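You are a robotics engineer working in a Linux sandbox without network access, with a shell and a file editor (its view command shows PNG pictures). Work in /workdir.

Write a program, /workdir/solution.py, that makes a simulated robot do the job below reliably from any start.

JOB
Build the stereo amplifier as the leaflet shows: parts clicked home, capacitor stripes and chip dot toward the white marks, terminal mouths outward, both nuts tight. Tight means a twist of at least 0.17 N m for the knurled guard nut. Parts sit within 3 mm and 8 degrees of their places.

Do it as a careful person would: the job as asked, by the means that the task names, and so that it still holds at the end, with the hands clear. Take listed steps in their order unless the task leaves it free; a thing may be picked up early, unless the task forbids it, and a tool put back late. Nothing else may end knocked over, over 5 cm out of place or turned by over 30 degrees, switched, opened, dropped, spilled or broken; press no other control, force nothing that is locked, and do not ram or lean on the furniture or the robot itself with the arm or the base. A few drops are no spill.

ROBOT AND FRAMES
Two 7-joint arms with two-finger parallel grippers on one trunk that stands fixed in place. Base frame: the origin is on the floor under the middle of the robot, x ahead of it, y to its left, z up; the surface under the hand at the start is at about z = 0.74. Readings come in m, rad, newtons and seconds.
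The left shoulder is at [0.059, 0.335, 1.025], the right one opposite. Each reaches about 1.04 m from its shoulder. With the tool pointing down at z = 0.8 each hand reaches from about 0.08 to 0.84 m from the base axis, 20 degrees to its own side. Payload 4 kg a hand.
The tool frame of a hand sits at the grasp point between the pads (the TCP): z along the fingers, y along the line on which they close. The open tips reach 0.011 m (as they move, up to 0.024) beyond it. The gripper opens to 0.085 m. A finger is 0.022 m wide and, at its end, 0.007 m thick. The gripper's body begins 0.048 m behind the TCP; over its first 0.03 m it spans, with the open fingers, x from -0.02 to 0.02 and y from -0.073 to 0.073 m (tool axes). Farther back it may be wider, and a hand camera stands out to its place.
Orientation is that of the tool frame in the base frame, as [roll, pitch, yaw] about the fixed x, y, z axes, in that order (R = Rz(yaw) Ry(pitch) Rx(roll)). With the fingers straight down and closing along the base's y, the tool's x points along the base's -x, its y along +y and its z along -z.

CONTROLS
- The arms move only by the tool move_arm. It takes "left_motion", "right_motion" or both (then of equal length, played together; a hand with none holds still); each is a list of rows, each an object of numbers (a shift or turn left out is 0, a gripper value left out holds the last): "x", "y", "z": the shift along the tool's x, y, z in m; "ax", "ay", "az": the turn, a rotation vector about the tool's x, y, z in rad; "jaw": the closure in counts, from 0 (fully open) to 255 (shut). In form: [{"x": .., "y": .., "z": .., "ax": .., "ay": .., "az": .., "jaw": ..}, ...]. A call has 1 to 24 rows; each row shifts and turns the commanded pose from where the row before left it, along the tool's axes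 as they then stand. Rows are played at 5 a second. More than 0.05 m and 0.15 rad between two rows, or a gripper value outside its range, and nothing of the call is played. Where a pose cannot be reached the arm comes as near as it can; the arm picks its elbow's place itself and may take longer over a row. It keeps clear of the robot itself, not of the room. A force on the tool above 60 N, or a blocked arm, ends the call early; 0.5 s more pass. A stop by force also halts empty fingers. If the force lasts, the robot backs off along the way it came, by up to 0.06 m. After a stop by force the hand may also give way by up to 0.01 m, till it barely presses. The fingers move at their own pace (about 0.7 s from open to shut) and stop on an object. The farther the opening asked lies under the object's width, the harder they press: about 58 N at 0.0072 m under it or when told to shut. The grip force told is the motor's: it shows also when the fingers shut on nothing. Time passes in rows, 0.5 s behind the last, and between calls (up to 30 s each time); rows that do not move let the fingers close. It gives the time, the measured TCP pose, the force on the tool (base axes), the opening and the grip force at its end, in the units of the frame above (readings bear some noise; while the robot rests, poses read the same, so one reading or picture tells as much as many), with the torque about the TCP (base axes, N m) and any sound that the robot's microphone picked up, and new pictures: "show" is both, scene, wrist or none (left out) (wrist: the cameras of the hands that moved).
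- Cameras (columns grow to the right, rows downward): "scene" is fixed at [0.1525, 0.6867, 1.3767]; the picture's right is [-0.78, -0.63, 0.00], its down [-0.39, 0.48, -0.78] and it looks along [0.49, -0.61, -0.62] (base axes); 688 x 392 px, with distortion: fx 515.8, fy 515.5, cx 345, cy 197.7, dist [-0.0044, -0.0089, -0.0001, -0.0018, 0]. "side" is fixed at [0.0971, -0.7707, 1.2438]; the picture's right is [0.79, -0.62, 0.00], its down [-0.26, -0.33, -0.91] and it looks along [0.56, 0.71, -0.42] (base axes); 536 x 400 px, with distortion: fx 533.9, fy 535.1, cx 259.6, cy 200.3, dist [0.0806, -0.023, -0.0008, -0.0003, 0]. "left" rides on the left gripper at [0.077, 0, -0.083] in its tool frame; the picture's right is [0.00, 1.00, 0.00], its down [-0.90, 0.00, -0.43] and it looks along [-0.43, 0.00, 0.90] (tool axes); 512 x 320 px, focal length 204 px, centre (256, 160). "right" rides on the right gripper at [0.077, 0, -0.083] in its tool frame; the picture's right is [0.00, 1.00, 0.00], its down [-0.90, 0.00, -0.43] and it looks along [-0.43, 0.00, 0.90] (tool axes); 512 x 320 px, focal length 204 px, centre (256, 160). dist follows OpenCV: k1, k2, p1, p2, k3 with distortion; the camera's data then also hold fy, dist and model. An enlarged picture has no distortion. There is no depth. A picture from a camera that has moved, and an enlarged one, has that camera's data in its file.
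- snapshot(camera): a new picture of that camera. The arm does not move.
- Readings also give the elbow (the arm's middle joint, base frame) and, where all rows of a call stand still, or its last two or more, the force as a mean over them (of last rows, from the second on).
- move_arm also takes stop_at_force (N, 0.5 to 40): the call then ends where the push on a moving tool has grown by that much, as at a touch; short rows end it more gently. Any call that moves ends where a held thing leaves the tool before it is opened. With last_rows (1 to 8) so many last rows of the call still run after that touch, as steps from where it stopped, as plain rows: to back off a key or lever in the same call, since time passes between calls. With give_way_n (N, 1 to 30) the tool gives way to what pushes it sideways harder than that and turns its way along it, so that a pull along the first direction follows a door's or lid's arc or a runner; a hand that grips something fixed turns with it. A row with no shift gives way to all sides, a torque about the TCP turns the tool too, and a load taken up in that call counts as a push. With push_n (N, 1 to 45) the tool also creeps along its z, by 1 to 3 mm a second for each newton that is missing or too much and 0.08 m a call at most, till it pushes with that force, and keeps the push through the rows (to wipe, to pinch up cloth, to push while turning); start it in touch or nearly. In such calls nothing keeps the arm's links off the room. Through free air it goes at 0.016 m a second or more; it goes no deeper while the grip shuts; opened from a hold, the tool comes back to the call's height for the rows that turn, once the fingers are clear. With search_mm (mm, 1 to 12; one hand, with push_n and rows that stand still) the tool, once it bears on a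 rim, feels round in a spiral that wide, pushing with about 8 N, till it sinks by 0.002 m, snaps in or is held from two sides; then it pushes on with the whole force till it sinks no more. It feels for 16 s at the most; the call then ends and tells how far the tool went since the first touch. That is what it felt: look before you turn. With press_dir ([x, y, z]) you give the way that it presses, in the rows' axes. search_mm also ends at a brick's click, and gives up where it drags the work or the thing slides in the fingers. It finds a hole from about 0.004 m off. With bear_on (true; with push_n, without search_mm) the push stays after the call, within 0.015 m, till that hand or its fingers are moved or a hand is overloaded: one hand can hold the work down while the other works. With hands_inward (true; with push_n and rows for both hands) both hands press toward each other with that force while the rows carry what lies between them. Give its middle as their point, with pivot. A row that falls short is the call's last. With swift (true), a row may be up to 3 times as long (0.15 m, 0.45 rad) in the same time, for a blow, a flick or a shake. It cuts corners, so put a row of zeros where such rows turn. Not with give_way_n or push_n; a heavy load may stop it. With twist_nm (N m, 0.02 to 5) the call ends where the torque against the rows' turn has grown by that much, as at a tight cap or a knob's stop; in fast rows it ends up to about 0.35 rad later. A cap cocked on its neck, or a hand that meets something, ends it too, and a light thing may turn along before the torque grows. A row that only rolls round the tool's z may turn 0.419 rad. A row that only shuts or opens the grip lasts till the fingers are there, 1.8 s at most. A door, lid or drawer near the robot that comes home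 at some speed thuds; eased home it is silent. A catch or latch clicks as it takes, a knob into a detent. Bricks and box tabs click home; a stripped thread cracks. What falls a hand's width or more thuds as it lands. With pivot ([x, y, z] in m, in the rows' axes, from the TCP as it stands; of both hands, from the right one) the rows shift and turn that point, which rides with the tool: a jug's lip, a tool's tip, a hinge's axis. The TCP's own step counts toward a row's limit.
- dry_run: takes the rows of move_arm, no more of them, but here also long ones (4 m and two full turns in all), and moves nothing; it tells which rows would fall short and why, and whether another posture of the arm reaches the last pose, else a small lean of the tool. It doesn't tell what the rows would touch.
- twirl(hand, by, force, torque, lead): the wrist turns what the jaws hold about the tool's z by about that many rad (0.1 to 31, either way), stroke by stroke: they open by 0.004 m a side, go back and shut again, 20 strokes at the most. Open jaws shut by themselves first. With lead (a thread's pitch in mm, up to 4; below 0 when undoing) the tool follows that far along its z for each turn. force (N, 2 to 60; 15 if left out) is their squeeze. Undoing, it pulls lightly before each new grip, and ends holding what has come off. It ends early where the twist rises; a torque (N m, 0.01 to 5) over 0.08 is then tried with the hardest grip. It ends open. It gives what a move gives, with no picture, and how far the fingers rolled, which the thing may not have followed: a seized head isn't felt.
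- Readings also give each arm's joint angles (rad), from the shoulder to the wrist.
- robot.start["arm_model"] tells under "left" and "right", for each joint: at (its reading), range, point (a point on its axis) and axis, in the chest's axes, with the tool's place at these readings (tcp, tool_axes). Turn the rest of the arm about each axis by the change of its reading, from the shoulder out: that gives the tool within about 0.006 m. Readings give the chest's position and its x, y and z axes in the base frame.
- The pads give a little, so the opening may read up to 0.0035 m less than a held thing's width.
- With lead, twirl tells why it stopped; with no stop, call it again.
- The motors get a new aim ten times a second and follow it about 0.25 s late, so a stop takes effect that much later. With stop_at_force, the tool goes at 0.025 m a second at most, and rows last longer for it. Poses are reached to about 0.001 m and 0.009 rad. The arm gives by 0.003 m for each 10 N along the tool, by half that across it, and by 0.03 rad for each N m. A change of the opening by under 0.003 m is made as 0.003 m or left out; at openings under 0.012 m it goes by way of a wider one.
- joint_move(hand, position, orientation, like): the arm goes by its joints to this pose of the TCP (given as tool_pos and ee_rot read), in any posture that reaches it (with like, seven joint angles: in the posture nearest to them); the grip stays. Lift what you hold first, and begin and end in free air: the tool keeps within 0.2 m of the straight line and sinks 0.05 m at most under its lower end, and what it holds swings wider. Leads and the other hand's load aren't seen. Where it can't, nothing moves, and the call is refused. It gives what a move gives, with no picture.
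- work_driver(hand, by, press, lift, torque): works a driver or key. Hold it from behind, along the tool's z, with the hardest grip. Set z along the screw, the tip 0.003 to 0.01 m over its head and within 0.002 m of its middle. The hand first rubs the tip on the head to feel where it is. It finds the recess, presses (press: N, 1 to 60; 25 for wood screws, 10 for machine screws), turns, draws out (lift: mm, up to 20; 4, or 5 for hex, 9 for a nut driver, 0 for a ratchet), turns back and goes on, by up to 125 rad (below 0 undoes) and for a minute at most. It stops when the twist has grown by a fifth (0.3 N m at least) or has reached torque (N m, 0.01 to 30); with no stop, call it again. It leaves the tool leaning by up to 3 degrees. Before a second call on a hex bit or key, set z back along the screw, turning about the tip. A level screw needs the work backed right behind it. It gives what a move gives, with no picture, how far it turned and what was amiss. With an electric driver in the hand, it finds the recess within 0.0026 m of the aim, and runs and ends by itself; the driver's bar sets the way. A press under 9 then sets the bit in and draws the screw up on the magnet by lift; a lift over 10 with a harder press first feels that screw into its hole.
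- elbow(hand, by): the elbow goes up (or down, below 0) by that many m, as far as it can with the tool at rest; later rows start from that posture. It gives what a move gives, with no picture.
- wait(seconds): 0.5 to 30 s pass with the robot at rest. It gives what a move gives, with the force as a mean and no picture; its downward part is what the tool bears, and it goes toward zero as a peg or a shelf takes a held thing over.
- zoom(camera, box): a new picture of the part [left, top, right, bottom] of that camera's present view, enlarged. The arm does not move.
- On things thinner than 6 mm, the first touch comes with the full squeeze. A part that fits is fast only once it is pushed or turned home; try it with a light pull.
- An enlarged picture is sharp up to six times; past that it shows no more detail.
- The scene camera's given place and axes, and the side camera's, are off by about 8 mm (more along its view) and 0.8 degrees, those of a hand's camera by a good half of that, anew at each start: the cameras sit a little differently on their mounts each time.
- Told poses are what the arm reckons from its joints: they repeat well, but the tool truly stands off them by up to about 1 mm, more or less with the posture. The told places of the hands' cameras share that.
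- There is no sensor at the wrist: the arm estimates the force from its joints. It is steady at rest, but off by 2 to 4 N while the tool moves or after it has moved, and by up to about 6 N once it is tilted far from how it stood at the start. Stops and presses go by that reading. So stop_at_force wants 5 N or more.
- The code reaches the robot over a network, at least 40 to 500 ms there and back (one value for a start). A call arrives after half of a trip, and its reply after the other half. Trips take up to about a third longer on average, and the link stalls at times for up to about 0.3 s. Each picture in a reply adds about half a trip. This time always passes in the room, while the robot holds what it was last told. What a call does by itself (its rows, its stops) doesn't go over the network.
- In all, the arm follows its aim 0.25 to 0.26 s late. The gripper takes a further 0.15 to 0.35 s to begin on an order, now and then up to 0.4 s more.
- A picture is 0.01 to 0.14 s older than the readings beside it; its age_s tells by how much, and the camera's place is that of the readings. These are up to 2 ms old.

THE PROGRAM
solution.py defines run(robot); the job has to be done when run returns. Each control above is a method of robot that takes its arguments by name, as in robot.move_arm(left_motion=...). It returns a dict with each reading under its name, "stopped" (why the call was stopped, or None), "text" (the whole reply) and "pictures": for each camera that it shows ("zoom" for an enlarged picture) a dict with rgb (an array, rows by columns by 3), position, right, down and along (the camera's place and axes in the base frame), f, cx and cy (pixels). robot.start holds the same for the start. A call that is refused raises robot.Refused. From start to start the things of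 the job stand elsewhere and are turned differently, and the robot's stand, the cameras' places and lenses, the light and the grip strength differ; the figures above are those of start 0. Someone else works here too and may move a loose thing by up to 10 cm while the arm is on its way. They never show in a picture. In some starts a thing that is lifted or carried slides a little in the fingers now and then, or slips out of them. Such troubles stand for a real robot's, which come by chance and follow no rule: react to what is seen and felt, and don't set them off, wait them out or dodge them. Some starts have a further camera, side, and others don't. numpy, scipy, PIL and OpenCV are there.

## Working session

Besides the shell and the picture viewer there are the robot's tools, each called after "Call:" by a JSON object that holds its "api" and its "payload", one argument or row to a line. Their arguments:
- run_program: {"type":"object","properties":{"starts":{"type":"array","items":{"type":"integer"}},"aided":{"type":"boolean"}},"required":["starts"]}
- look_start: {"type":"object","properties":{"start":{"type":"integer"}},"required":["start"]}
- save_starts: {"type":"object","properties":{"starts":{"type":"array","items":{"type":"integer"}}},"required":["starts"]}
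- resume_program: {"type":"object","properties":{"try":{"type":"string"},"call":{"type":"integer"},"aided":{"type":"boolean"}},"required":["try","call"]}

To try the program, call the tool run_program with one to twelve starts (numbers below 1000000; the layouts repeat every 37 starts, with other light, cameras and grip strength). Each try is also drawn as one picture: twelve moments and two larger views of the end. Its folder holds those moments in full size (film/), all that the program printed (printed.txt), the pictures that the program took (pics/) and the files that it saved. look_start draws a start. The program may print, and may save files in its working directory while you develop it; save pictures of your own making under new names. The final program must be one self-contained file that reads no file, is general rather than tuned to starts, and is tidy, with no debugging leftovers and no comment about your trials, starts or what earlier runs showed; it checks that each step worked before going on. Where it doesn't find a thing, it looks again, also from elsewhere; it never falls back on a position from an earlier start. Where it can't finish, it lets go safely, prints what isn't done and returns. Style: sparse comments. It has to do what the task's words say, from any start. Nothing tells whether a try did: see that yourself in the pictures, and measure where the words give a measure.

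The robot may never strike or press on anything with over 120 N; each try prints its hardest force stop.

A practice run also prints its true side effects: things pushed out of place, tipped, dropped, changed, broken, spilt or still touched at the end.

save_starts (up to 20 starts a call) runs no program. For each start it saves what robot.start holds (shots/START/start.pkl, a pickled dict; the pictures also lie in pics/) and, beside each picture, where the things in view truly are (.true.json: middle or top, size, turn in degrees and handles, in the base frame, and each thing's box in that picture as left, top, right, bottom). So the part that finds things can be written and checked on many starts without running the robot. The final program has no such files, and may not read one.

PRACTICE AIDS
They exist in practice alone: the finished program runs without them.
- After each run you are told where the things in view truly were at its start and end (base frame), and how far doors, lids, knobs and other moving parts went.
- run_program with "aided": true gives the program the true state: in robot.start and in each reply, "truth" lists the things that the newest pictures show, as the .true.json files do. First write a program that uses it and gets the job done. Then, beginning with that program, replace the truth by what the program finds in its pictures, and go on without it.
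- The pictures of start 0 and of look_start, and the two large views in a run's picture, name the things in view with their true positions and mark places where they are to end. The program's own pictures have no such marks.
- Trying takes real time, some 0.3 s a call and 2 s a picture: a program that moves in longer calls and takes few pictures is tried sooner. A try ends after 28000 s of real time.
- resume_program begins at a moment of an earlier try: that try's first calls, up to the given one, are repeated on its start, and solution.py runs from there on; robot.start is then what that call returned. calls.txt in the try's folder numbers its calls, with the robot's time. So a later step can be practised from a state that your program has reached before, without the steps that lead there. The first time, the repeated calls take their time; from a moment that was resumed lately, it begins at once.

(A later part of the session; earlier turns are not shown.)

```bash
cd /workdir; wc -l src/*.py dev/*.py; ls runs 2>/dev/null
```

```text
   203 src/a_geometry.py
   278 src/b_shapes.py
   180 src/c_fit.py
   107 src/d_bench.py
   250 src/e_arm.py
   103 src/f_survey.py
   134 src/g_recognise.py
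   260 src/h_workshop.py
   134 src/i_grasps.py
   206 src/j_assembly.py
  1855 dev/S.py
    52 dev/ba0.py
     5 dev/build.py
     8 dev/common.py
    27 dev/ds.py
    53 dev/dv.py
    31 dev/evalplan.py
    15 dev/evalrec.py
    28 dev/evalsv.py
    42 dev/fitboard.py
    25 dev/fithand.py
    18 dev/fitparts.py
    20 dev/kindtmp.py
    45 dev/lib0.py
    17 dev/lint.py
    14 dev/mkposes.py
   112 dev/mock.py
    15 dev/mont.py
    52 dev/parts.py
    15 dev/q.py
    10 dev/q2.py
    12 dev/show.py
    14 dev/t_data.py
     9 dev/t_exp.py
    32 dev/t_log.py
     9 dev/t_res.py
    87 dev/t_survey.py
  4477 total
003_start0
004_start0
005_start10
005_start8
006_start10
007_start3
007_start36
008_start22
008_start3
008_start36
009_start22
010_start10
010_start22
010_start5
011_start10
011_start14
011_start2
011_start21
011_start25
011_start26
011_start27
011_start34
011_start4
011_start5
011_start6
011_start9
012_start8
013_start8
```

```bash
cd /workdir; cat src/a_*.py src/b_*.py
```

```text
"""Builds the stereo amplifier of the leaflet with two arms and their hand cameras."""
import functools
import itertools
import re
from collections import namedtuple

import cv2
import numpy as np
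from scipy.optimize import least_squares
from scipy.spatial.transform import Rotation

MM = 1e-3
DEG = np.pi / 180
EX, EY, EZ = np.eye(3)
HANDS = ("left", "right")


# ---------------------------------------------------------------- geometry

def unit(v):
    return v / np.maximum(np.linalg.norm(v, axis=-1, keepdims=True), 1e-12)


def turn(vector):
    return cv2.Rodrigues(np.asarray(vector, float))[0]


def turn_vector(R):
    return Rotation.from_matrix(R).as_rotvec()


def turn_onto(a, b):
    """The shortest turn that takes direction a to direction b."""
    axis = np.cross(a, b)
    if np.linalg.norm(axis) < 1e-9:
        axis = np.cross(a, EX if abs(a[0]) < 0.9 else EY)
    return turn(unit(axis) * angle(a, b))


def angle(a, b):
    return float(np.arccos(np.clip(np.dot(unit(a), unit(b)), -1, 1)))


def frame(R=np.eye(3), p=(0, 0, 0)):
    T = np.zeros(np.broadcast_shapes(np.shape(R)[:-2], np.shape(p)[:-1]) + (4, 4))
    T[..., :3, :3], T[..., :3, 3], T[..., 3, 3] = R, p, 1
    return T


def inverse(T):
    return frame(T[:3, :3].T, -T[:3, :3].T @ T[:3, 3])


def apply(T, points):
    """The points under a pose, or under each of a stack of poses."""
    return np.asarray(points) @ np.swapaxes(T[..., :3, :3], -1, -2) + (T[:3, 3] if T.ndim == 2 else T[:, None, :3, 3])


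def shifted(T, shift):
    return frame(T[..., :3, :3], T[..., :3, 3] + shift)


def lifted(T, height):
    return shifted(T, EZ * height)


def nudged(T, step):
    """T after a shift step[:3] and a turn step[3:] in its own axes."""
    return T @ frame(turn(step[3:]), step[:3])


def gap(A, B):
    """The step that takes A to B, as nudged() wants it."""
    D = inverse(A) @ B
    return np.r_[D[:3, 3], turn_vector(D[:3, :3])]


def spin(yaw):
    return turn(EZ * yaw)


def heading(azimuth, zenith=np.pi / 2):
    return np.array([np.cos(azimuth) * np.sin(zenith), np.sin(azimuth) * np.sin(zenith), np.cos(zenith)])


def directions(count):
    k = np.arange(count) + 0.5
    return heading(k * np.pi * (1 + 5 ** 0.5), np.arccos(1 - 2 * k / count)).T


HERE = np.eye(4)
NOTHING = np.zeros((0, 3))
DOWN = np.diag([-1.0, 1.0, -1.0])


def oblong(width, depth, x=0.0, y=0.0):
    return np.array([[1, -1], [1, 1], [-1, 1], [-1, -1]]) * [width / 2, depth / 2] + [x, y]


def circle(radius, x=0.0, y=0.0, corners=24):
    a = (np.arange(corners) + 0.5) * 2 * np.pi / corners
    return np.c_[np.cos(a), np.sin(a)] * radius * 2 / (1 + np.cos(np.pi / corners)) + [x, y]


def inside(outline, points):
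    """Which of the plane points lie in a convex outline."""
    side = np.roll(outline, -1, 0) - outline
    d = points[:, None] - outline
    cross = side[:, 0] * d[..., 1] - side[:, 1] * d[..., 0]
    return (cross >= 0).all(1) | (cross <= 0).all(1)


class Shape:
    """Convex solids with flat marks on them; built in mm, kept in m."""

    def __init__(self):
        self.solids, self.faces, self.marks, self.lines, self.corners = [], [], [], [], []

    def prism(self, outline, z0, z1, paint, top=None, taper=None, traced="bst"):
        """traced names the edges to look for in pictures: bottom, sides, top."""
        n = len(outline)
        low = np.c_[outline, np.full(n, z0)] * MM
        high = np.c_[outline if taper is None else taper, np.full(n, z1)] * MM
        normals = unit(np.cross(np.roll(low, -1, 0) - low, high - low))
        for i in range(n):
            j = (i + 1) % n
            self.faces.append((np.array([low[i], low[j], high[j], high[i]]), normals[i], paint))
            if "b" in traced:
                self.lines.append((low[i], low[j], normals[i], -EZ, False))
            if "t" in traced:
                self.lines.append((high[i], high[j], normals[i], EZ, False))
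            if "s" in traced:
                self.lines.append((low[j], high[j], normals[i], normals[j], n > 8))
        self.faces += [(low, -EZ, paint), (high, EZ, top or paint)]
        keep = slice(None, None, 2 if n > 12 else 1)
        offsets = np.r_[(normals * low).sum(1)[keep], -z0 * MM, z1 * MM]
        self.solids.append((np.vstack([normals[keep], -EZ, EZ]), offsets - (n > 12) * 0.04 * np.ptp(low[:, 0])))
        self.corners.append(np.vstack([low, high]))
        return self

    def mark(self, outline, axis, level, paint, facing=1, traced=True):
        """A patch in the plane where coordinate `axis` equals level."""
        points = np.insert(np.asarray(outline, float), axis, level, axis=1) * MM
        normal = np.eye(3)[axis] * facing
        self.marks.append((np.delete(points, axis, 1), axis, level * MM, normal, paint))
        if traced:
            self.lines += [(a, b, normal, normal, False) for a, b in zip(points, np.roll(points, -1, 0))]
        return self

    def finish(self, spacing=1.2):
        rows = []
        for a, b, n1, n2, smooth in self.lines:
            count = max(1, int(np.linalg.norm(b - a) / (spacing * MM)))
            rows += [np.r_[a + (b - a) * (k + 0.5) / count, unit(b - a), n1, n2, smooth] for k in range(count)]
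        rows = np.array(rows).reshape(-1, 13)
        self.edge, self.tangent, self.side1, self.side2 = np.split(rows[:, :12], 4, axis=1)
        self.smooth, self.printed = rows[:, 12] > 0, (self.side1 == self.side2).all(1)
        self.hull = np.vstack(self.corners)
        self.low, self.high = self.hull.min(0), self.hull.max(0)
        self.middle = (self.low + self.high) / 2
        self.radius = np.linalg.norm(self.hull - self.middle, axis=1).max()
        return self

    def skin(self):
        """Points all over the surface, away from its edges, with their normals and paints."""
        rows = []
        for corners, normal, paint in self.faces:
            axes = np.array([unit(corners[1] - corners[0]), np.cross(normal, unit(corners[1] - corners[0]))])
            flat = (corners - corners.mean(0)) @ axes.T
            counts = np.maximum((np.ptp(flat, axis=0) - 2.6 * MM) // (3 * MM), 0)
            grid = np.stack(np.meshgrid(*(np.arange(-n, n + 1) * 1.5 * MM for n in counts)), -1).reshape(-1, 2)
            points = corners.mean(0) + grid[inside(flat * (1 - 1.3 * MM / np.abs(flat).max(0)).clip(0.1), grid)] @ axes
            paints = np.full(len(points), paint, object)
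            for outline, axis, level, facing, mark_paint in self.marks:
                if facing @ normal > 0.6:
                    on, middle = np.abs(points[:, axis] - level) < 3 * MM, outline.mean(0)
                    for grow, new in ((1.2 * MM, None), (-0.6 * MM, mark_paint)):
                        rim = middle + (outline - middle) * (1 + grow / np.abs(outline - middle).max(0))
                        paints[on & inside(rim, np.delete(points, axis, 1))] = new
            rows += [(point, normal, paint) for point, paint in zip(points, paints) if paint]
        return tuple(np.array(column) for column in zip(*rows))

    def hides(self, points, eye, margin=-0.1 * MM):
        """Which points the solids hide from the eye; both in the shape's frame."""
        hidden = np.zeros(len(points), bool)
        for normals, offsets in self.solids:
            start = points @ normals.T - offsets - margin
            rate = (eye - points) @ normals.T
            cut = -start / np.where(np.abs(rate) < 1e-12, 1e-12, rate)
            enter = np.where(rate < 0, cut, 0).max(1)
            leave = np.where(rate >= 0, cut, 1).min(1)
            hidden |= enter < leave
        return hidden

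    def visible_edges(self, eye):
        """Indices of the edge points seen from the eye, and which of them are outline."""
        ray = unit(eye - self.edge)
        a, b = (ray * self.side1).sum(1), (ray * self.side2).sum(1)
        outline = (a > 0) != (b > 0)
        index = np.flatnonzero(outline | ((np.minimum(a, b) > 0.08) & ~self.smooth))
        index = index[~self.hides(self.edge[index], eye)]
        return index, outline[index]


# ---------------------------------------------------------------- the hand

SHUT, WIDE = 0.0, 0.085
FINGER = 11 * MM
CAMERA = frame(np.array([[0, -0.9028, -0.43], [1, 0, 0], [0, -0.43, 0.9028]]), [0.077, 0, -0.083])


def tip_depth(opening):
    """How far the finger tips reach beyond the TCP."""
    return np.sqrt(0.05715 ** 2 - (opening / 2 - 0.006) ** 2) - 0.03285


def hand_boxes(opening):
    """Low and high corners of boxes round the hand's half on the +y side; the pad comes first."""
    t, h = tip_depth(opening) / MM, opening / 2 / MM
    boxes = np.array([
        (-11, h, t - 38, 11, h + 7.2, t), (-8, h + 7, t - 38, 8, h + 13, t - 7),
        (-19.5, h - 2, t - 52, 19.5, h + 19, t - 37), (-14, h + 10, t - 62, 14, h + 31, t - 42),
        (-20, -1, -95, 20, max(62, h + 31), t - 60), (-38, -1, -160, 38, 43, -88),
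        (-45, -1, -330, 45, 45, -150), (70, -1, -114, 108, 17, -76), (38, -1, -125, 80, 8, -92),
        (-60, -1, -122, -38, 18, -80), (38, -1, -185, 88, 47, -142)]) * MM
    return boxes[:, :3], boxes[:, 3:]


@functools.lru_cache(None)
def hand_points(millimetres):
    """Points along the fingers' edges, and over the rest of the hand, at that opening."""
    clouds = []
    for k, (low, high) in enumerate(zip(*hand_boxes(millimetres * MM))):
        spacing = (3.2 if k < 2 else 15 if high[2] > -0.14 else 22) * MM
        axes = [np.linspace(a, b, int((b - a) / spacing) + 2) for a, b in zip(low, high)]
        grid = np.stack(np.meshgrid(*axes), -1).reshape(-1, 3)
        faces = ((grid == low) | (grid == high)).sum(1)
        grid = grid[(faces > (k < 2)) & (grid[:, 1] > 0)]
        clouds.append(np.vstack([grid, grid * [1, -1, 1]]))
    return np.vstack(clouds[:2]), np.vstack(clouds[2:])


def hand_screen(opening):
    """What of the hand can get before its own camera."""
    shape = Shape()
    for low, high in list(zip(*hand_boxes(opening)))[:5]:
        (x, y, _), (width, depth, _) = (low + high) / 2 / MM, (high - low) / MM
        for side in (1, -1):
            shape.prism(oblong(width, depth, x, side * y), low[2] / MM, high[2] / MM, "black", traced="")
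    return shape


def pad_shape(opening):
    """The pads' light front faces and far edges, on which a hand camera is calibrated."""
    shape, t, h = Shape(), tip_depth(opening) / MM, opening / 2 / MM
    for side in (1, -1):
        shape.mark(oblong(5.05, 34, side * (h + 4.0), t - 20.2), 0, 11, "grey")
        shape.lines.append((*np.array([[-11, side * h, t - 5], [-11, side * h, t - 36]]) * MM, EX, EX, False))
    shape.corners.append(np.zeros((1, 3)))
    return shape.finish(1.0)


# ---------------------------------------------------------------- the kit, in mm from the middle of the board's face

BOARD_SIZE = 150, 216
TABLE, MAT = -28 * MM, -20 * MM
POSTS, POST_TOP = ((48, 97), (48, -97)), 59
PINS, PIN_TOP = ((48, 22), (48, -22)), 26
SHAFTS, SHAFT_TOP = ((-50, 75), (-50, 25), (-50, -31)), 17
SOCKETS = (
    (48, 61, 28.1, 28.1, 5.8), (48, -61, 28.1, 28.1, 5.8), (48, 0, 21.2, 25.1, 5.8),
    (0, 43, 22.1, 22.1, 5.8), (0, -41, 22.1, 22.1, 5.8), (0, 1, 20.7, 24.0, 5.8),
    (0, -89.4, 25.5, 19.7, 5.8), (-50, -89.4, 25.5, 19.7, 5.8), (0, 85, 10.5, 24.1, 10))


def board_shape():
    shape = Shape().prism(oblong(*BOARD_SIZE), -1.6, 0, "blue", traced="t")
    for x, y, width, depth, height in SOCKETS:
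        shape.prism(oblong(width, depth, x, y), 0, height, "black")
    for x, y in ((31, 61), (31, -61), (34.5, 0)):
        shape.mark(oblong(4.6, 12.5, x, y), 2, 0.3, "white")
    for k in range(17):
        shape.mark(oblong(2.2, 3.4, -30.2, 85.1 - 8.52 * k), 2, 0.6, "white")
    for x, y in SHAFTS:
        shape.prism(oblong(12.7, 11.7, x, y), 0, 5.6, "silver", traced="t")
        shape.prism(circle(3, x, y, 12), 5.6, SHAFT_TOP, "silver", traced="s")
    for spots, radius, top in ((POSTS, 2.2, POST_TOP), (PINS, 1.5, PIN_TOP)):
        for x, y in spots:
            shape.prism(circle(radius, x, y, 12), 0, top, "silver", traced="s")
    return shape.finish(1.5)


BOARD = board_shape()
BOARD_RIM = Shape().prism(oblong(*BOARD_SIZE), -1.6, 0, "blue", traced="t").finish(2.5)


def fixture_shape():
    """What else belongs on the mat: chassis, transformer, leads, rails and holders."""
    shape = Shape()
    for outline, top in (
            (oblong(160, 318, 0, 46), -9), (circle(37.5, 0, 163), 26), (circle(6, 0, 163, 8), 30),
            (oblong(16, 10, -18, 104), 3), (oblong(22, 20, -15, 119), 12),
            (oblong(56, 11, 135, 106), -8), (oblong(56, 11, 135, -14), -8), (oblong(12, 27, 35, 381), -8),
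            *((circle(2.2, 114, y, 8), -7) for y in (-170, -230, -290)), (circle(5, 163, 403, 8), -19.5)):
        shape.prism(outline, MAT / MM, top, "grey", traced="")
    return shape.finish()


def leaflet_shape():
    """A wedge from the leaflet's foot to the wall, traced on the sheet's rim."""
    shape = Shape().prism(oblong(180, 421, 90), 0, 258, "white", taper=oblong(30, 421, 165), traced="")
    rim, normal, _ = shape.faces[2]
    shape.lines += [(a, b, normal, normal, False) for a, b in zip(rim, np.roll(rim, -1, 0))]
    return shape.finish(6)


FIXTURES, LEAFLET = fixture_shape(), leaflet_shape()
MAT_SHAPE = Shape().prism(oblong(270, 738, 40, 46), TABLE / MM, MAT / MM, "mat").finish(4)
WALL, SHELF = 0.375, 0.56


def capacitor_shape():
    shape = Shape().prism(oblong(22.75, 22.75), 0, 3.4, "plain").prism(circle(10.4), 3.4, 7.9, None, traced="")
    shape.prism(circle(11), 7.9, 33.4, "dark", "glossy", traced="st").mark(circle(8.85), 2, 33.8, "glossy")
    for normal in (heading(151.5 * DEG), heading(208.5 * DEG)):
        shape.lines.append(((11.1 * normal + 8 * EZ) * MM, (11.1 * normal + 33 * EZ) * MM, normal, normal, False))
    shape.mark(oblong(10.5, 25.8, 0, 20.8), 0, -10.5, "pale", -1, traced=False)
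    shape.mark(oblong(6, 9, -7, 21.3), 0, 9, "glossy", traced=False)
    return shape.mark(oblong(12, 9, 3, 21.3), 1, -9.5, "rough", -1, traced=False).finish()


def chip_shape():
    shape = Shape().prism(oblong(15.55, 19.6), 0, 12.15, "plain")
    for side in (1, -1):
        shape.mark(oblong(14, 7, 0, 4.5), 1, side * 10, "rough", side, traced=False)
    return shape.mark(oblong(8.4, 16.2, 2.15), 2, 12.45, "glossy").mark(circle(2.05, -5.2, 0, 12), 2, 12.45, None).finish()


def terminal_shape():
    shape = Shape().prism(oblong(19.6, 13.65), 0, 17.6, "plain")
    for x in (-5, 5):
        shape.mark(oblong(6, 6.5, x, 11.1), 1, -7.15, "glossy", -1).mark(circle(2.8, x, 0, 12), 2, 18.1, None)
    return shape.finish()


def fuse_shape():
    shape = Shape().prism(oblong(4.8, 18.6), 6.3, 18.45, "plain", "glossy")
    for y in (-4.6, 4.6):
        shape.prism(oblong(0.8, 5, 0, y), 0, 6.3, None, traced="bs")
    return shape.finish()


def sink_shape():
    shape = Shape().prism(oblong(29.6, 54), 0, 4.2, "glossy")
    for k in range(8):
        shape.prism(oblong(29.6, 1.35, 0, (k - 3.5) * 4.38), 4.2, 22.1, "glossy", traced="st")
    for y in (-22.1, 22.1):
        shape.mark(circle(2.25, 0, y, 12), 2, 4.2, None)
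    return shape.finish(2)


def plate_shape():
    shape = Shape().prism(oblong(46, 218), 0, 5, "glossy")
    for y, radius in ((-97, 2.8), (97, 2.8), (-32, 5), (-16, 5), (0, 5), (16, 5), (32, 5)):
        shape.mark(circle(radius, 0, y, 12), 2, 5, None)
    return shape.finish(2)


def lettered_box(width, depth, height, letters):
    shape = Shape().prism(oblong(width, depth), 0, height, "plain", "glossy")
    return shape.mark(oblong(*letters), 2, height, "rough", traced=False).finish()


def bored(shape, radius, bottom, top=None):
    shape.mark(circle(radius, corners=12), 2, bottom, None, -1)
    return (shape if top is None else shape.mark(circle(radius, corners=12), 2, top, None)).finish()


def sleeve_shape():
    return bored(Shape().prism(circle(6.5), 0, 41.3, "plain"), 2.8, 0, 41.3)


def nut_shape():
    shape = Shape().prism(circle(6.15), 0, 4.05, "glossy", traced="bs").prism(circle(10.75), 4.05, 12.5, "glossy")
    return bored(shape, 2.85, 0, 12.5)


def knob_shape(radius, height):
    shape = Shape().prism(circle(radius), 0, height - 1.2, "glossy")
    return bored(shape.prism(circle(radius), height - 1.2, height, None, "plain", circle(radius - 0.95), "t"), 3, 0)


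# Two faces of a block on which the pads can close along an axis; the pads stay above the floor.
Side = namedtuple("Side", "axis section bottom top floor", defaults=[-np.inf])


def box_sides(width, depth, bottom, top):
    return [Side(axis, (width, depth), bottom, top) for axis in range(3)]


def barrel_side(diameter, bottom, top, axis=0, floor=-np.inf):
    return Side(axis, np.roll([diameter, 3], axis), bottom, top, floor)


class Kind:
    """A kind of part.

    It looks alike every 1/folds of a turn about its z; round ones have 0 folds. It may be put down with one of
    the ups pointing up, and put in its place by a hand that leans by so many degrees.
    """

    def __init__(self, name, shape, folds, tint, places, sides, ups=None, lean=60, reversible=False, short=0, rim=5.8, clicks=True):
        self.name, self.shape, self.folds, self.tint, self.reversible = name, shape, folds, np.array(tint), reversible
        self.rim, self.clicks = rim * MM, clicks
        self.places = [frame(p=np.array(place) * MM) for place in places]
        self.sides, self.ups, self.lean, self.short = sides, FACES if ups is None else ups, lean * DEG, short * MM

    def twins(self):
        """The moves that leave the part looking the same."""
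        folds, middle = self.folds or 24, self.shape.middle
        turns = [spin(2 * np.pi * k / folds) @ flip for flip in (np.eye(3), DOWN)[:1 + self.reversible] for k in range(folds)]
        return np.array([frame(R, middle - R @ middle) for R in turns])

    def turns(self, ups, step):
        """The orientations in which one of the directions of the part points up."""
        kept, turns = [], []
        for up in ups:
            if not kept or (self.twins[:, :3, :3] @ up @ np.transpose(kept)).max() < np.cos(0.7 * step):
                kept.append(up)
                span = 2 * np.pi if abs(up[2]) < 0.999 else 2 * np.pi / self.folds if self.folds else 0
                turns += [spin(yaw) @ turn_onto(up, EZ) for yaw in np.linspace(0, span, int(span / step) + 1, endpoint=False)]
        return turns

    def rests(self):
        return self.turns(FACES, 2.4 * MM / self.shape.radius)

    def tilts(self):
        return self.turns(directions(130), max(3.6 * MM / self.shape.radius, 0.19))

    def twin_near(self, pose, other):
        """The same pose of the part, told so that it differs least from the other."""
        poses = pose @ self.twins
        pose = poses[(poses[:, :3, :3] * other[:3, :3]).sum((1, 2)).argmax()]
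        if not self.folds:
            D = pose[:3, :3].T @ other[:3, :3]
            pose = pose @ frame(spin(np.arctan2(D[1, 0] - D[0, 1], D[0, 0] + D[1, 1])))
        return pose

    def alike(self, A, B, shift, tilt):
        if np.linalg.norm(apply(A, self.shape.middle) - apply(B, self.shape.middle)) > shift:
            return False
        return (self.twin_near(A, B)[:3, :3] * B[:3, :3]).sum() > 1 + 2 * np.cos(tilt)


NEUTRAL = 0, -0.06
UPRIGHT, SIDES = [EZ], [EX, EY, -EX, -EY]
FACES = [*UPRIGHT, *SIDES, -EZ]
RELAY = Kind("relay", lettered_box(15.15, 18.65, 15.1, (9, 15)), 2, (-0.5, 0.28), [(0, 1, 2)], box_sides(15.5, 19, 0, 15.5))
FUSE = Kind("fuse", fuse_shape(), 2, (1.26, -0.1), [(0, 85, 2)], box_sides(5, 19, 6.3, 18.5)[:2], [EX], short=2, rim=10)
CHIP = Kind("chip", chip_shape(), 1, NEUTRAL, [(48, 0, 2)], box_sides(16, 20, 0, 12.3))
TERMINAL = Kind("terminal", terminal_shape(), 1, (-0.62, -0.51), [(0, -89.4, 2), (-50, -89.4, 2)], box_sides(20, 14, 0, 18))
CHOKE = Kind("choke", lettered_box(16.65, 16.65, 13.5, (6, 6)), 4, NEUTRAL, [(0, 43, 2), (0, -41, 2)], box_sides(17, 17, 0, 14)[1:])
CAPACITOR = Kind("capacitor", capacitor_shape(), 1, NEUTRAL, [(48, 61, 2), (48, -61, 2)],
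                 [barrel_side(22, 8, 33.4, axis, floor=4.5) for axis in (0, 1)], UPRIGHT + SIDES)
SINK = Kind("heat sink", sink_shape(), 2, (0.48, -0.94), [(48, 0, 14.3)],
            [Side(0, (30, 32), 0, 22), Side(1, (30, 32), 5, 22, floor=5.5)], UPRIGHT + [EX], lean=30, rim=PIN_TOP)
SLEEVE = Kind("sleeve", sleeve_shape(), 0, NEUTRAL, [(x, y, 0) for x, y in POSTS], [barrel_side(13, 0, 41.3)], [EZ, EY],
              lean=40, reversible=True, rim=POST_TOP, clicks=False)
PLATE = Kind("guard plate", plate_shape(), 2, (0.7, -0.9), [(48, 0, 42)], [Side(0, (46, 150), 0, 5)], [], lean=30,
             rim=POST_TOP, clicks=False)
NUT = Kind("nut", nut_shape(), 0, (0.2, -0.84), [(x, y, 47) for x, y in POSTS], [barrel_side(22, 4, 12.5)], [EZ, EY], lean=0,
           rim=POST_TOP, clicks=False)
VOLUME = Kind("volume knob", knob_shape(14.6, 18.5), 0, NEUTRAL, [(*SHAFTS[2], 7)], [barrel_side(29, 0, 17)], [EZ, EY], lean=20,
              rim=SHAFT_TOP)
TONE = Kind("tone knob", knob_shape(10.5, 16.7), 0, NEUTRAL, [(x, y, 7) for x, y in SHAFTS[:2]], [barrel_side(20.6, 0, 15.5)],
            [EZ, EY], lean=20, rim=SHAFT_TOP)
KIT = RELAY, FUSE, CHIP, TERMINAL, CHOKE, CAPACITOR, SINK, SLEEVE, PLATE, NUT, VOLUME, TONE
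```

```bash
cd /workdir; cat src/c_*.py src/d_*.py
```

```text
# ---------------------------------------------------------------- pictures and edge fits

class View:
    """A picture of a hand camera, with the place that the camera was told to have."""

    def __init__(self, picture, hand=None, opening=None):
        self.rgb = np.asarray(picture["rgb"])
        self.f = float(picture["f"])
        self.centre = np.array([picture["cx"], picture["cy"]]) - 0.5
        self.size = np.array(self.rgb.shape[1::-1])
        axes = np.stack([picture["right"], picture["down"], picture["along"]], 1)
        self.told = frame(Rotation.from_matrix(axes).as_matrix(), picture["position"])
        self.pose = self.told
        self.hand, self.opening = hand, opening
        self.screens = []

    def slopes(self):
        """The picture's slopes to the right and downward, in units of the faintest edge that counts."""
        image = cv2.GaussianBlur(self.rgb.astype(np.float32), (0, 0), 0.9)
        gx, gy = (cv2.Sobel(image, -1, dx, 1 - dx, scale=1 / 8) for dx in (1, 0))
        grain = np.median(np.sqrt((gx * gx + gy * gy).sum(2)))
        faint = float(max(1.3 * grain, 0.011 * np.percentile(image, 75), 0.25))
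        return gx / faint, gy / faint

    def ridges(self):
        """The strength of the picture's edges along their crests, and the direction across them."""
        gx, gy = self.slopes
        xx, yy, xy = (cv2.GaussianBlur((a * b).sum(2), (0, 0), 0.8) for a, b in ((gx, gx), (gy, gy), (gx, gy)))
        direction, size = 0.5 * np.arctan2(2 * xy, xx - yy), np.hypot(2 * xy, xx - yy)
        pixels = np.stack(np.meshgrid(*map(np.arange, self.size)), -1)
        step = np.stack([np.cos(direction), np.sin(direction)], -1)
        crest = size >= np.maximum(sample(size, pixels + step), sample(size, pixels - step))
        return crest * size / (size + 1.2), direction

    def bold(self):
        """Near 1 where the picture has a bold edge, as at print."""
        light = cv2.GaussianBlur(self.rgb.astype(np.float32).mean(2), (0, 0), 0.9)
        slope = np.hypot(*(cv2.Sobel(light, -1, dx, 1 - dx, scale=1 / 8) for dx in (1, 0)))
        ratio = (slope / np.maximum(0.07 * cv2.GaussianBlur(light, (0, 0), 4), 5 * np.median(slope) + 0.1)) ** 3
        return ratio / (1 + ratio)

    def project(self, points):
        local = (np.asarray(points) - self.pose[:3, 3]) @ self.pose[:3, :3]
        return self.centre + self.f * local[..., :2] / np.maximum(local[..., 2:], 1e-3)

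    def onto_level(self, pixels, z):
        pixels = np.asarray(pixels, float)
        rays = np.concatenate([(pixels - self.centre) / self.f, np.ones_like(pixels[..., :1])], -1) @ self.pose[:3, :3].T
        return self.pose[:3, 3] + rays * (z - self.pose[2, 3]) / np.minimum(rays[..., 2:], -1e-3)

    def scale(self, point):
        """Pixels per metre at a point."""
        return self.f / max((point - self.pose[:3, 3]) @ self.pose[:3, 2], 1e-3)

    def shows(self, points, border=3, screens=()):
        """Which points lie in the picture with no known thing before them."""
        pixels = self.project(points)
        seen = ((pixels > border) & (pixels < self.size - 1 - border)).all(-1)
        for shape, pose in [*self.screens, *screens]:
            back = inverse(pose)
            seen[seen] = ~shape.hides(apply(back, points[seen]), apply(back, self.pose[:3, 3]), 0.3 * MM)
        return seen

    def silhouette(self, shape, pose=HERE, grow=0):
        mask = np.zeros(self.size[::-1], np.uint8)
        for corners in shape.corners:
            local = apply(inverse(self.pose) @ pose, corners)
            near = local[:, 2] < 0.02
            a, b = (local[pick].reshape(-1, 3) for pick in np.meshgrid(np.flatnonzero(near), np.flatnonzero(~near)))
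            local = np.vstack([local[~near], a + (b - a) * (0.02 - a[:, 2:]) / (b[:, 2:] - a[:, 2:])])
            if len(local):
                pixels = self.centre + self.f * local[:, :2] / local[:, 2:]
                cv2.fillConvexPoly(mask, cv2.convexHull(np.rint(np.clip(pixels, -3e4, 3e4)).astype(np.int32)), 1)
        return cv2.dilate(mask, disc(grow)) > 0


def disc(radius):
    return cv2.getStructuringElement(cv2.MORPH_ELLIPSE, (2 * int(radius) + 1,) * 2)


def sample(image, pixels):
    pixels = np.asarray(pixels, np.float32)
    return cv2.remap(image, pixels[..., 0], pixels[..., 1], cv2.INTER_LINEAR, borderMode=cv2.BORDER_REPLICATE)


class Edges:
    """The visible edge points of a shape in a view, each matched to an edge in the picture."""

    def __init__(self, view, shape, pose, reach, screens=()):
        index, outline = shape.visible_edges(apply(inverse(pose), view.pose[:3, 3]))
        seen = view.shows(apply(pose, shape.edge[index]), screens=screens)
        self.view, self.index, self.outline = view, index[seen], outline[seen]
        self.points = shape.edge[self.index]
        self.normals = self.found = np.zeros((0, 2))
        self.strength = self.scale = np.zeros(0)
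        if len(self.points):
            self.match(pose, shape.tangent[self.index], reach)

    def match(self, pose, tangents, reach):
        view = self.view
        world = apply(pose, self.points)
        pixels = view.project(world)
        along = unit(view.project(apply(pose, self.points + tangents * 1e-4)) - pixels)
        self.normals = along @ np.array([[0.0, 1.0], [-1.0, 0.0]])
        self.scale = view.f / np.maximum((world - view.pose[:3, 3]) @ view.pose[:3, 2], 1e-2)
        span = max(2.0, reach * np.median(self.scale))
        steps = np.arange(-np.ceil(span) - 1, np.ceil(span) + 2)
        at = pixels[:, None] + steps[:, None] * self.normals[:, None]
        gx, gy = (sum(sample(image, at + k * along[:, None]) for k in (-2, 0, 2)) / 3 for image in view.slopes)
        nx, ny = self.normals[:, 0, None, None], self.normals[:, 1, None, None]
        across = np.linalg.norm(gx * nx + gy * ny, axis=2)
        clean = np.maximum(across - np.linalg.norm(gy * nx - gx * ny, axis=2), 0)[:, 1:-1]
        before, here, after = across[:, :-2], across[:, 1:-1], across[:, 2:]
        strength = np.where((here >= before) & (here > after), clean ** 2 / (clean ** 2 + 1), 0)
        best = (strength * (35 + clean) * np.exp(-(steps[1:-1] / span) ** 2)).argmax(1)
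        pick = np.arange(len(best)), best
        bend = np.minimum(before[pick] - 2 * here[pick] + after[pick], -1e-6)
        offset = steps[1:-1][best] + np.clip(0.5 * (before[pick] - after[pick]) / bend, -0.5, 0.5)
        self.found = pixels + offset[:, None] * self.normals
        self.strength = strength[pick]

    def misses(self, pose):
        """How far each matched edge lies from the shape's, in m at the shape."""
        pixels = self.view.project(apply(pose, self.points))
        return ((self.found - pixels) * self.normals).sum(1) / self.scale

    def rates(self, pose):
        """How the edges move in the picture with a step of the shape."""
        relative = inverse(self.view.pose) @ pose
        local = apply(relative, self.points)
        way = np.c_[self.normals, -(self.normals * local[:, :2]).sum(1) / np.maximum(local[:, 2], 1e-2)]
        own = way @ relative[:3, :3]
        return np.c_[own, np.cross(self.points, own)]

    def weights(self, misses, tolerance):
        tolerance = np.maximum(tolerance, 0.6 / self.scale)
        return self.strength / (1 + (misses / tolerance) ** 2) ** 2 / (0.2 * MM) ** 2

    def support(self, pose, tolerance=0.35 * MM):
        tolerance = np.maximum(tolerance, 1.2 / self.scale)
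        return self.strength * np.exp(-0.5 * (self.misses(pose) / tolerance) ** 2)


def stiffness(shift, tilt):
    return np.diag(1 / np.r_[np.broadcast_to(shift, 3), np.broadcast_to(tilt, 3)] ** 2)


Fit = namedtuple("Fit", "pose support matches")


def fit(views, shape, pose, reaches=(2, 1.2, 0.8, 0.5), prior=None, screens=(), slack=1e-6):
    """Moves the shape till its edges lie on those of the views.

    prior is (pose, stiffness); slack is about how far each camera may stand off its told place.
    """
    offsets = np.zeros((len(views), 3))
    for reach in reaches:
        matches = [Edges(view, shape, shifted(pose, offset), reach * MM, screens) for view, offset in zip(views, offsets)]
        for tolerance in (0.8, 0.5, 0.35):
            H, g = np.eye(6 + offsets.size) / slack ** 2, np.r_[np.zeros(6), -offsets.ravel() / slack ** 2]
            H[:6, :6] = stiffness(2 * MM, 0.15)
            if prior is not None:
                H[:6, :6] += prior[1]
                g[:6] += prior[1] @ gap(pose, prior[0])
            for k, (edges, offset) in enumerate(zip(matches, offsets)):
                J, misses = edges.rates(shifted(pose, offset)), edges.misses(shifted(pose, offset))
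                J, own = np.c_[J, J[:, :3] @ pose[:3, :3].T], np.r_[:6, 6 + 3 * k:9 + 3 * k]
                w = edges.weights(misses, reach * MM * tolerance)
                H[np.ix_(own, own)] += J.T @ (J * w[:, None])
                g[own] += J.T @ (w * misses)
            step = np.linalg.solve(H, g)
            pose, offsets = nudged(pose, step[:6]), offsets + step[6:].reshape(-1, 3)
    matches = [(edges, shifted(pose, offset)) for edges, offset in zip(matches, offsets)]
    support = np.concatenate([edges.support(seen) for edges, seen in matches])
    return Fit(pose, float(support.sum() / max(len(support), 20)), matches)


# ---------------------------------------------------------------- what stands on the bench

class Relief:
    """The heights of things on a grid of 1 mm, to keep the hands clear of them."""
    CORNER, SIZE = np.array([-0.48, -0.85]), np.array([900, 1750])

    def __init__(self, heights=None):
        self.heights = np.full(self.SIZE, TABLE, np.float32) if heights is None else heights.copy()
        self.grown = {}

    def cells(self, points):
        return np.clip(np.rint((points[..., :2] - self.CORNER) / MM), 0, self.SIZE - 1).astype(np.int32)

    def cover(self, points):
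        outline = cv2.convexHull(self.cells(points)[:, ::-1].copy())
        x, y, width, depth = cv2.boundingRect(outline)
        mask = cv2.fillConvexPoly(np.zeros((depth, width), np.uint8), outline - [x, y], 1) > 0
        patch = self.heights[y:y + depth, x:x + width]
        patch[mask] = np.maximum(patch[mask], points[:, 2].max())
        self.grown = {}

    def add(self, shape, pose=HERE):
        for corners in shape.corners:
            self.cover(apply(pose, corners))
        return self

    def height(self, points, margin=0):
        """The highest thing within margin (mm) of each point."""
        if margin not in self.grown:
            self.grown[margin] = cv2.dilate(self.heights, disc(margin) if margin < 5 else np.ones((2 * margin + 1,) * 2))
        cells = self.cells(points)
        return self.grown[margin][cells[..., 0], cells[..., 1]]

    def room(self, points, margin):
        return (points[..., 2] - self.height(points, margin)).min(-1, initial=1)

    def admits(self, R, spots, opening):
        """At which of the spots the hand may stand, so turned, with its fingers close to things."""
        fingers, body = (points @ R.T for points in hand_points(round(opening / MM)))
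        free = np.ones(len(spots), bool)
        for points, margin, room in ((fingers[np.argsort(fingers[:, 2])[:8]], 1, 1.1), (fingers, 1, 1.1), (body, 9, 4)):
            if free.any():
                points = points[points[:, 2] + spots[free, 2].min() < self.highest(spots[0], points) + room * MM]
                free[free] = self.room(spots[free, None] + points, margin) > room * MM
        return free

    def highest(self, spot, points):
        (x0, y0), (x1, y1) = self.cells(spot + np.array([points.min(0) - 0.06, points.max(0) + 0.06]))
        return self.heights[x0:x1 + 1:2, y0:y1 + 1:2].max()

    def passes(self, poses, opening, load=NOTHING):
        """Whether the hand and its load keep well away from things."""
        fingers, body = hand_points(round(opening / MM))
        return self.room(apply(poses, np.vstack([fingers[::3], body, load])), 14) > 12 * MM

    def lets_see(self, point, eyes):
        rays = point + (eyes[:, None] - point) * np.linspace(0.05, 1, 40)[:, None]
        return self.room(rays, 3) > -1 * MM


def bare_bench(leaflet):
    relief = Relief().add(MAT_SHAPE).add(FIXTURES).add(BOARD)
    for x in np.arange(0, 180, 0.7):
        z = min(x / 150, 1) * 258 + 5
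        relief.cover(apply(leaflet, np.array([[x - 2, -215, z], [x - 2, 215, z]]) * MM))
    relief.cover(np.array([[x, y, 1.0] for x in (WALL, 1) for y in (-1, 1)]))
    return relief


def grounded(kind, pose):
    """A measured pose, made level where it nearly is, and by how much it then floats over the table or the mat."""
    up = max(FACES, key=lambda face: face @ pose[2, :3])
    if not kind.folds and abs(pose[2, 2]) < 0.5:
        up = unit(pose[2, :3] * [1, 1, 0])
    if angle(up, pose[2, :3]) < 3.5 * DEG:
        R = turn_onto(pose[:3, :3] @ up, EZ) @ pose[:3, :3]
        pose = frame(R, apply(pose, kind.shape.middle) - R @ kind.shape.middle)
    lowest = apply(pose, kind.shape.hull)[:, 2].min()
    float_by = min((lowest - level - 0.15 * MM for level in (TABLE, MAT)), key=abs)
    return pose, float_by * (abs(float_by) < 3.5 * MM)


class Thing:
    """Something on the bench. kind and pose are None till it is recognised; place is set once it is built in."""

    def __init__(self, spot, outline=None, doubt=0.0):
        self.spot, self.outline, self.doubt = spot, outline, doubt
        self.kind = self.pose = self.place = None
        self.error, self.failed, self.carried = 0.0, [], False

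    def see(self, kind, pose):
        self.kind, (self.pose, self.error) = kind, grounded(kind, pose)
        self.spot = apply(self.pose, kind.shape.middle)
        return self

    @property
    def true_pose(self):
        """The pose without the error that the arm makes in the height of the bench."""
        return shifted(self.pose, -EZ * self.error)

    def add_to(self, relief):
        if self.kind:
            relief.add(self.kind.shape, self.true_pose)
        else:
            relief.cover(np.c_[self.outline, np.full(len(self.outline), MAT + 0.044)])
```

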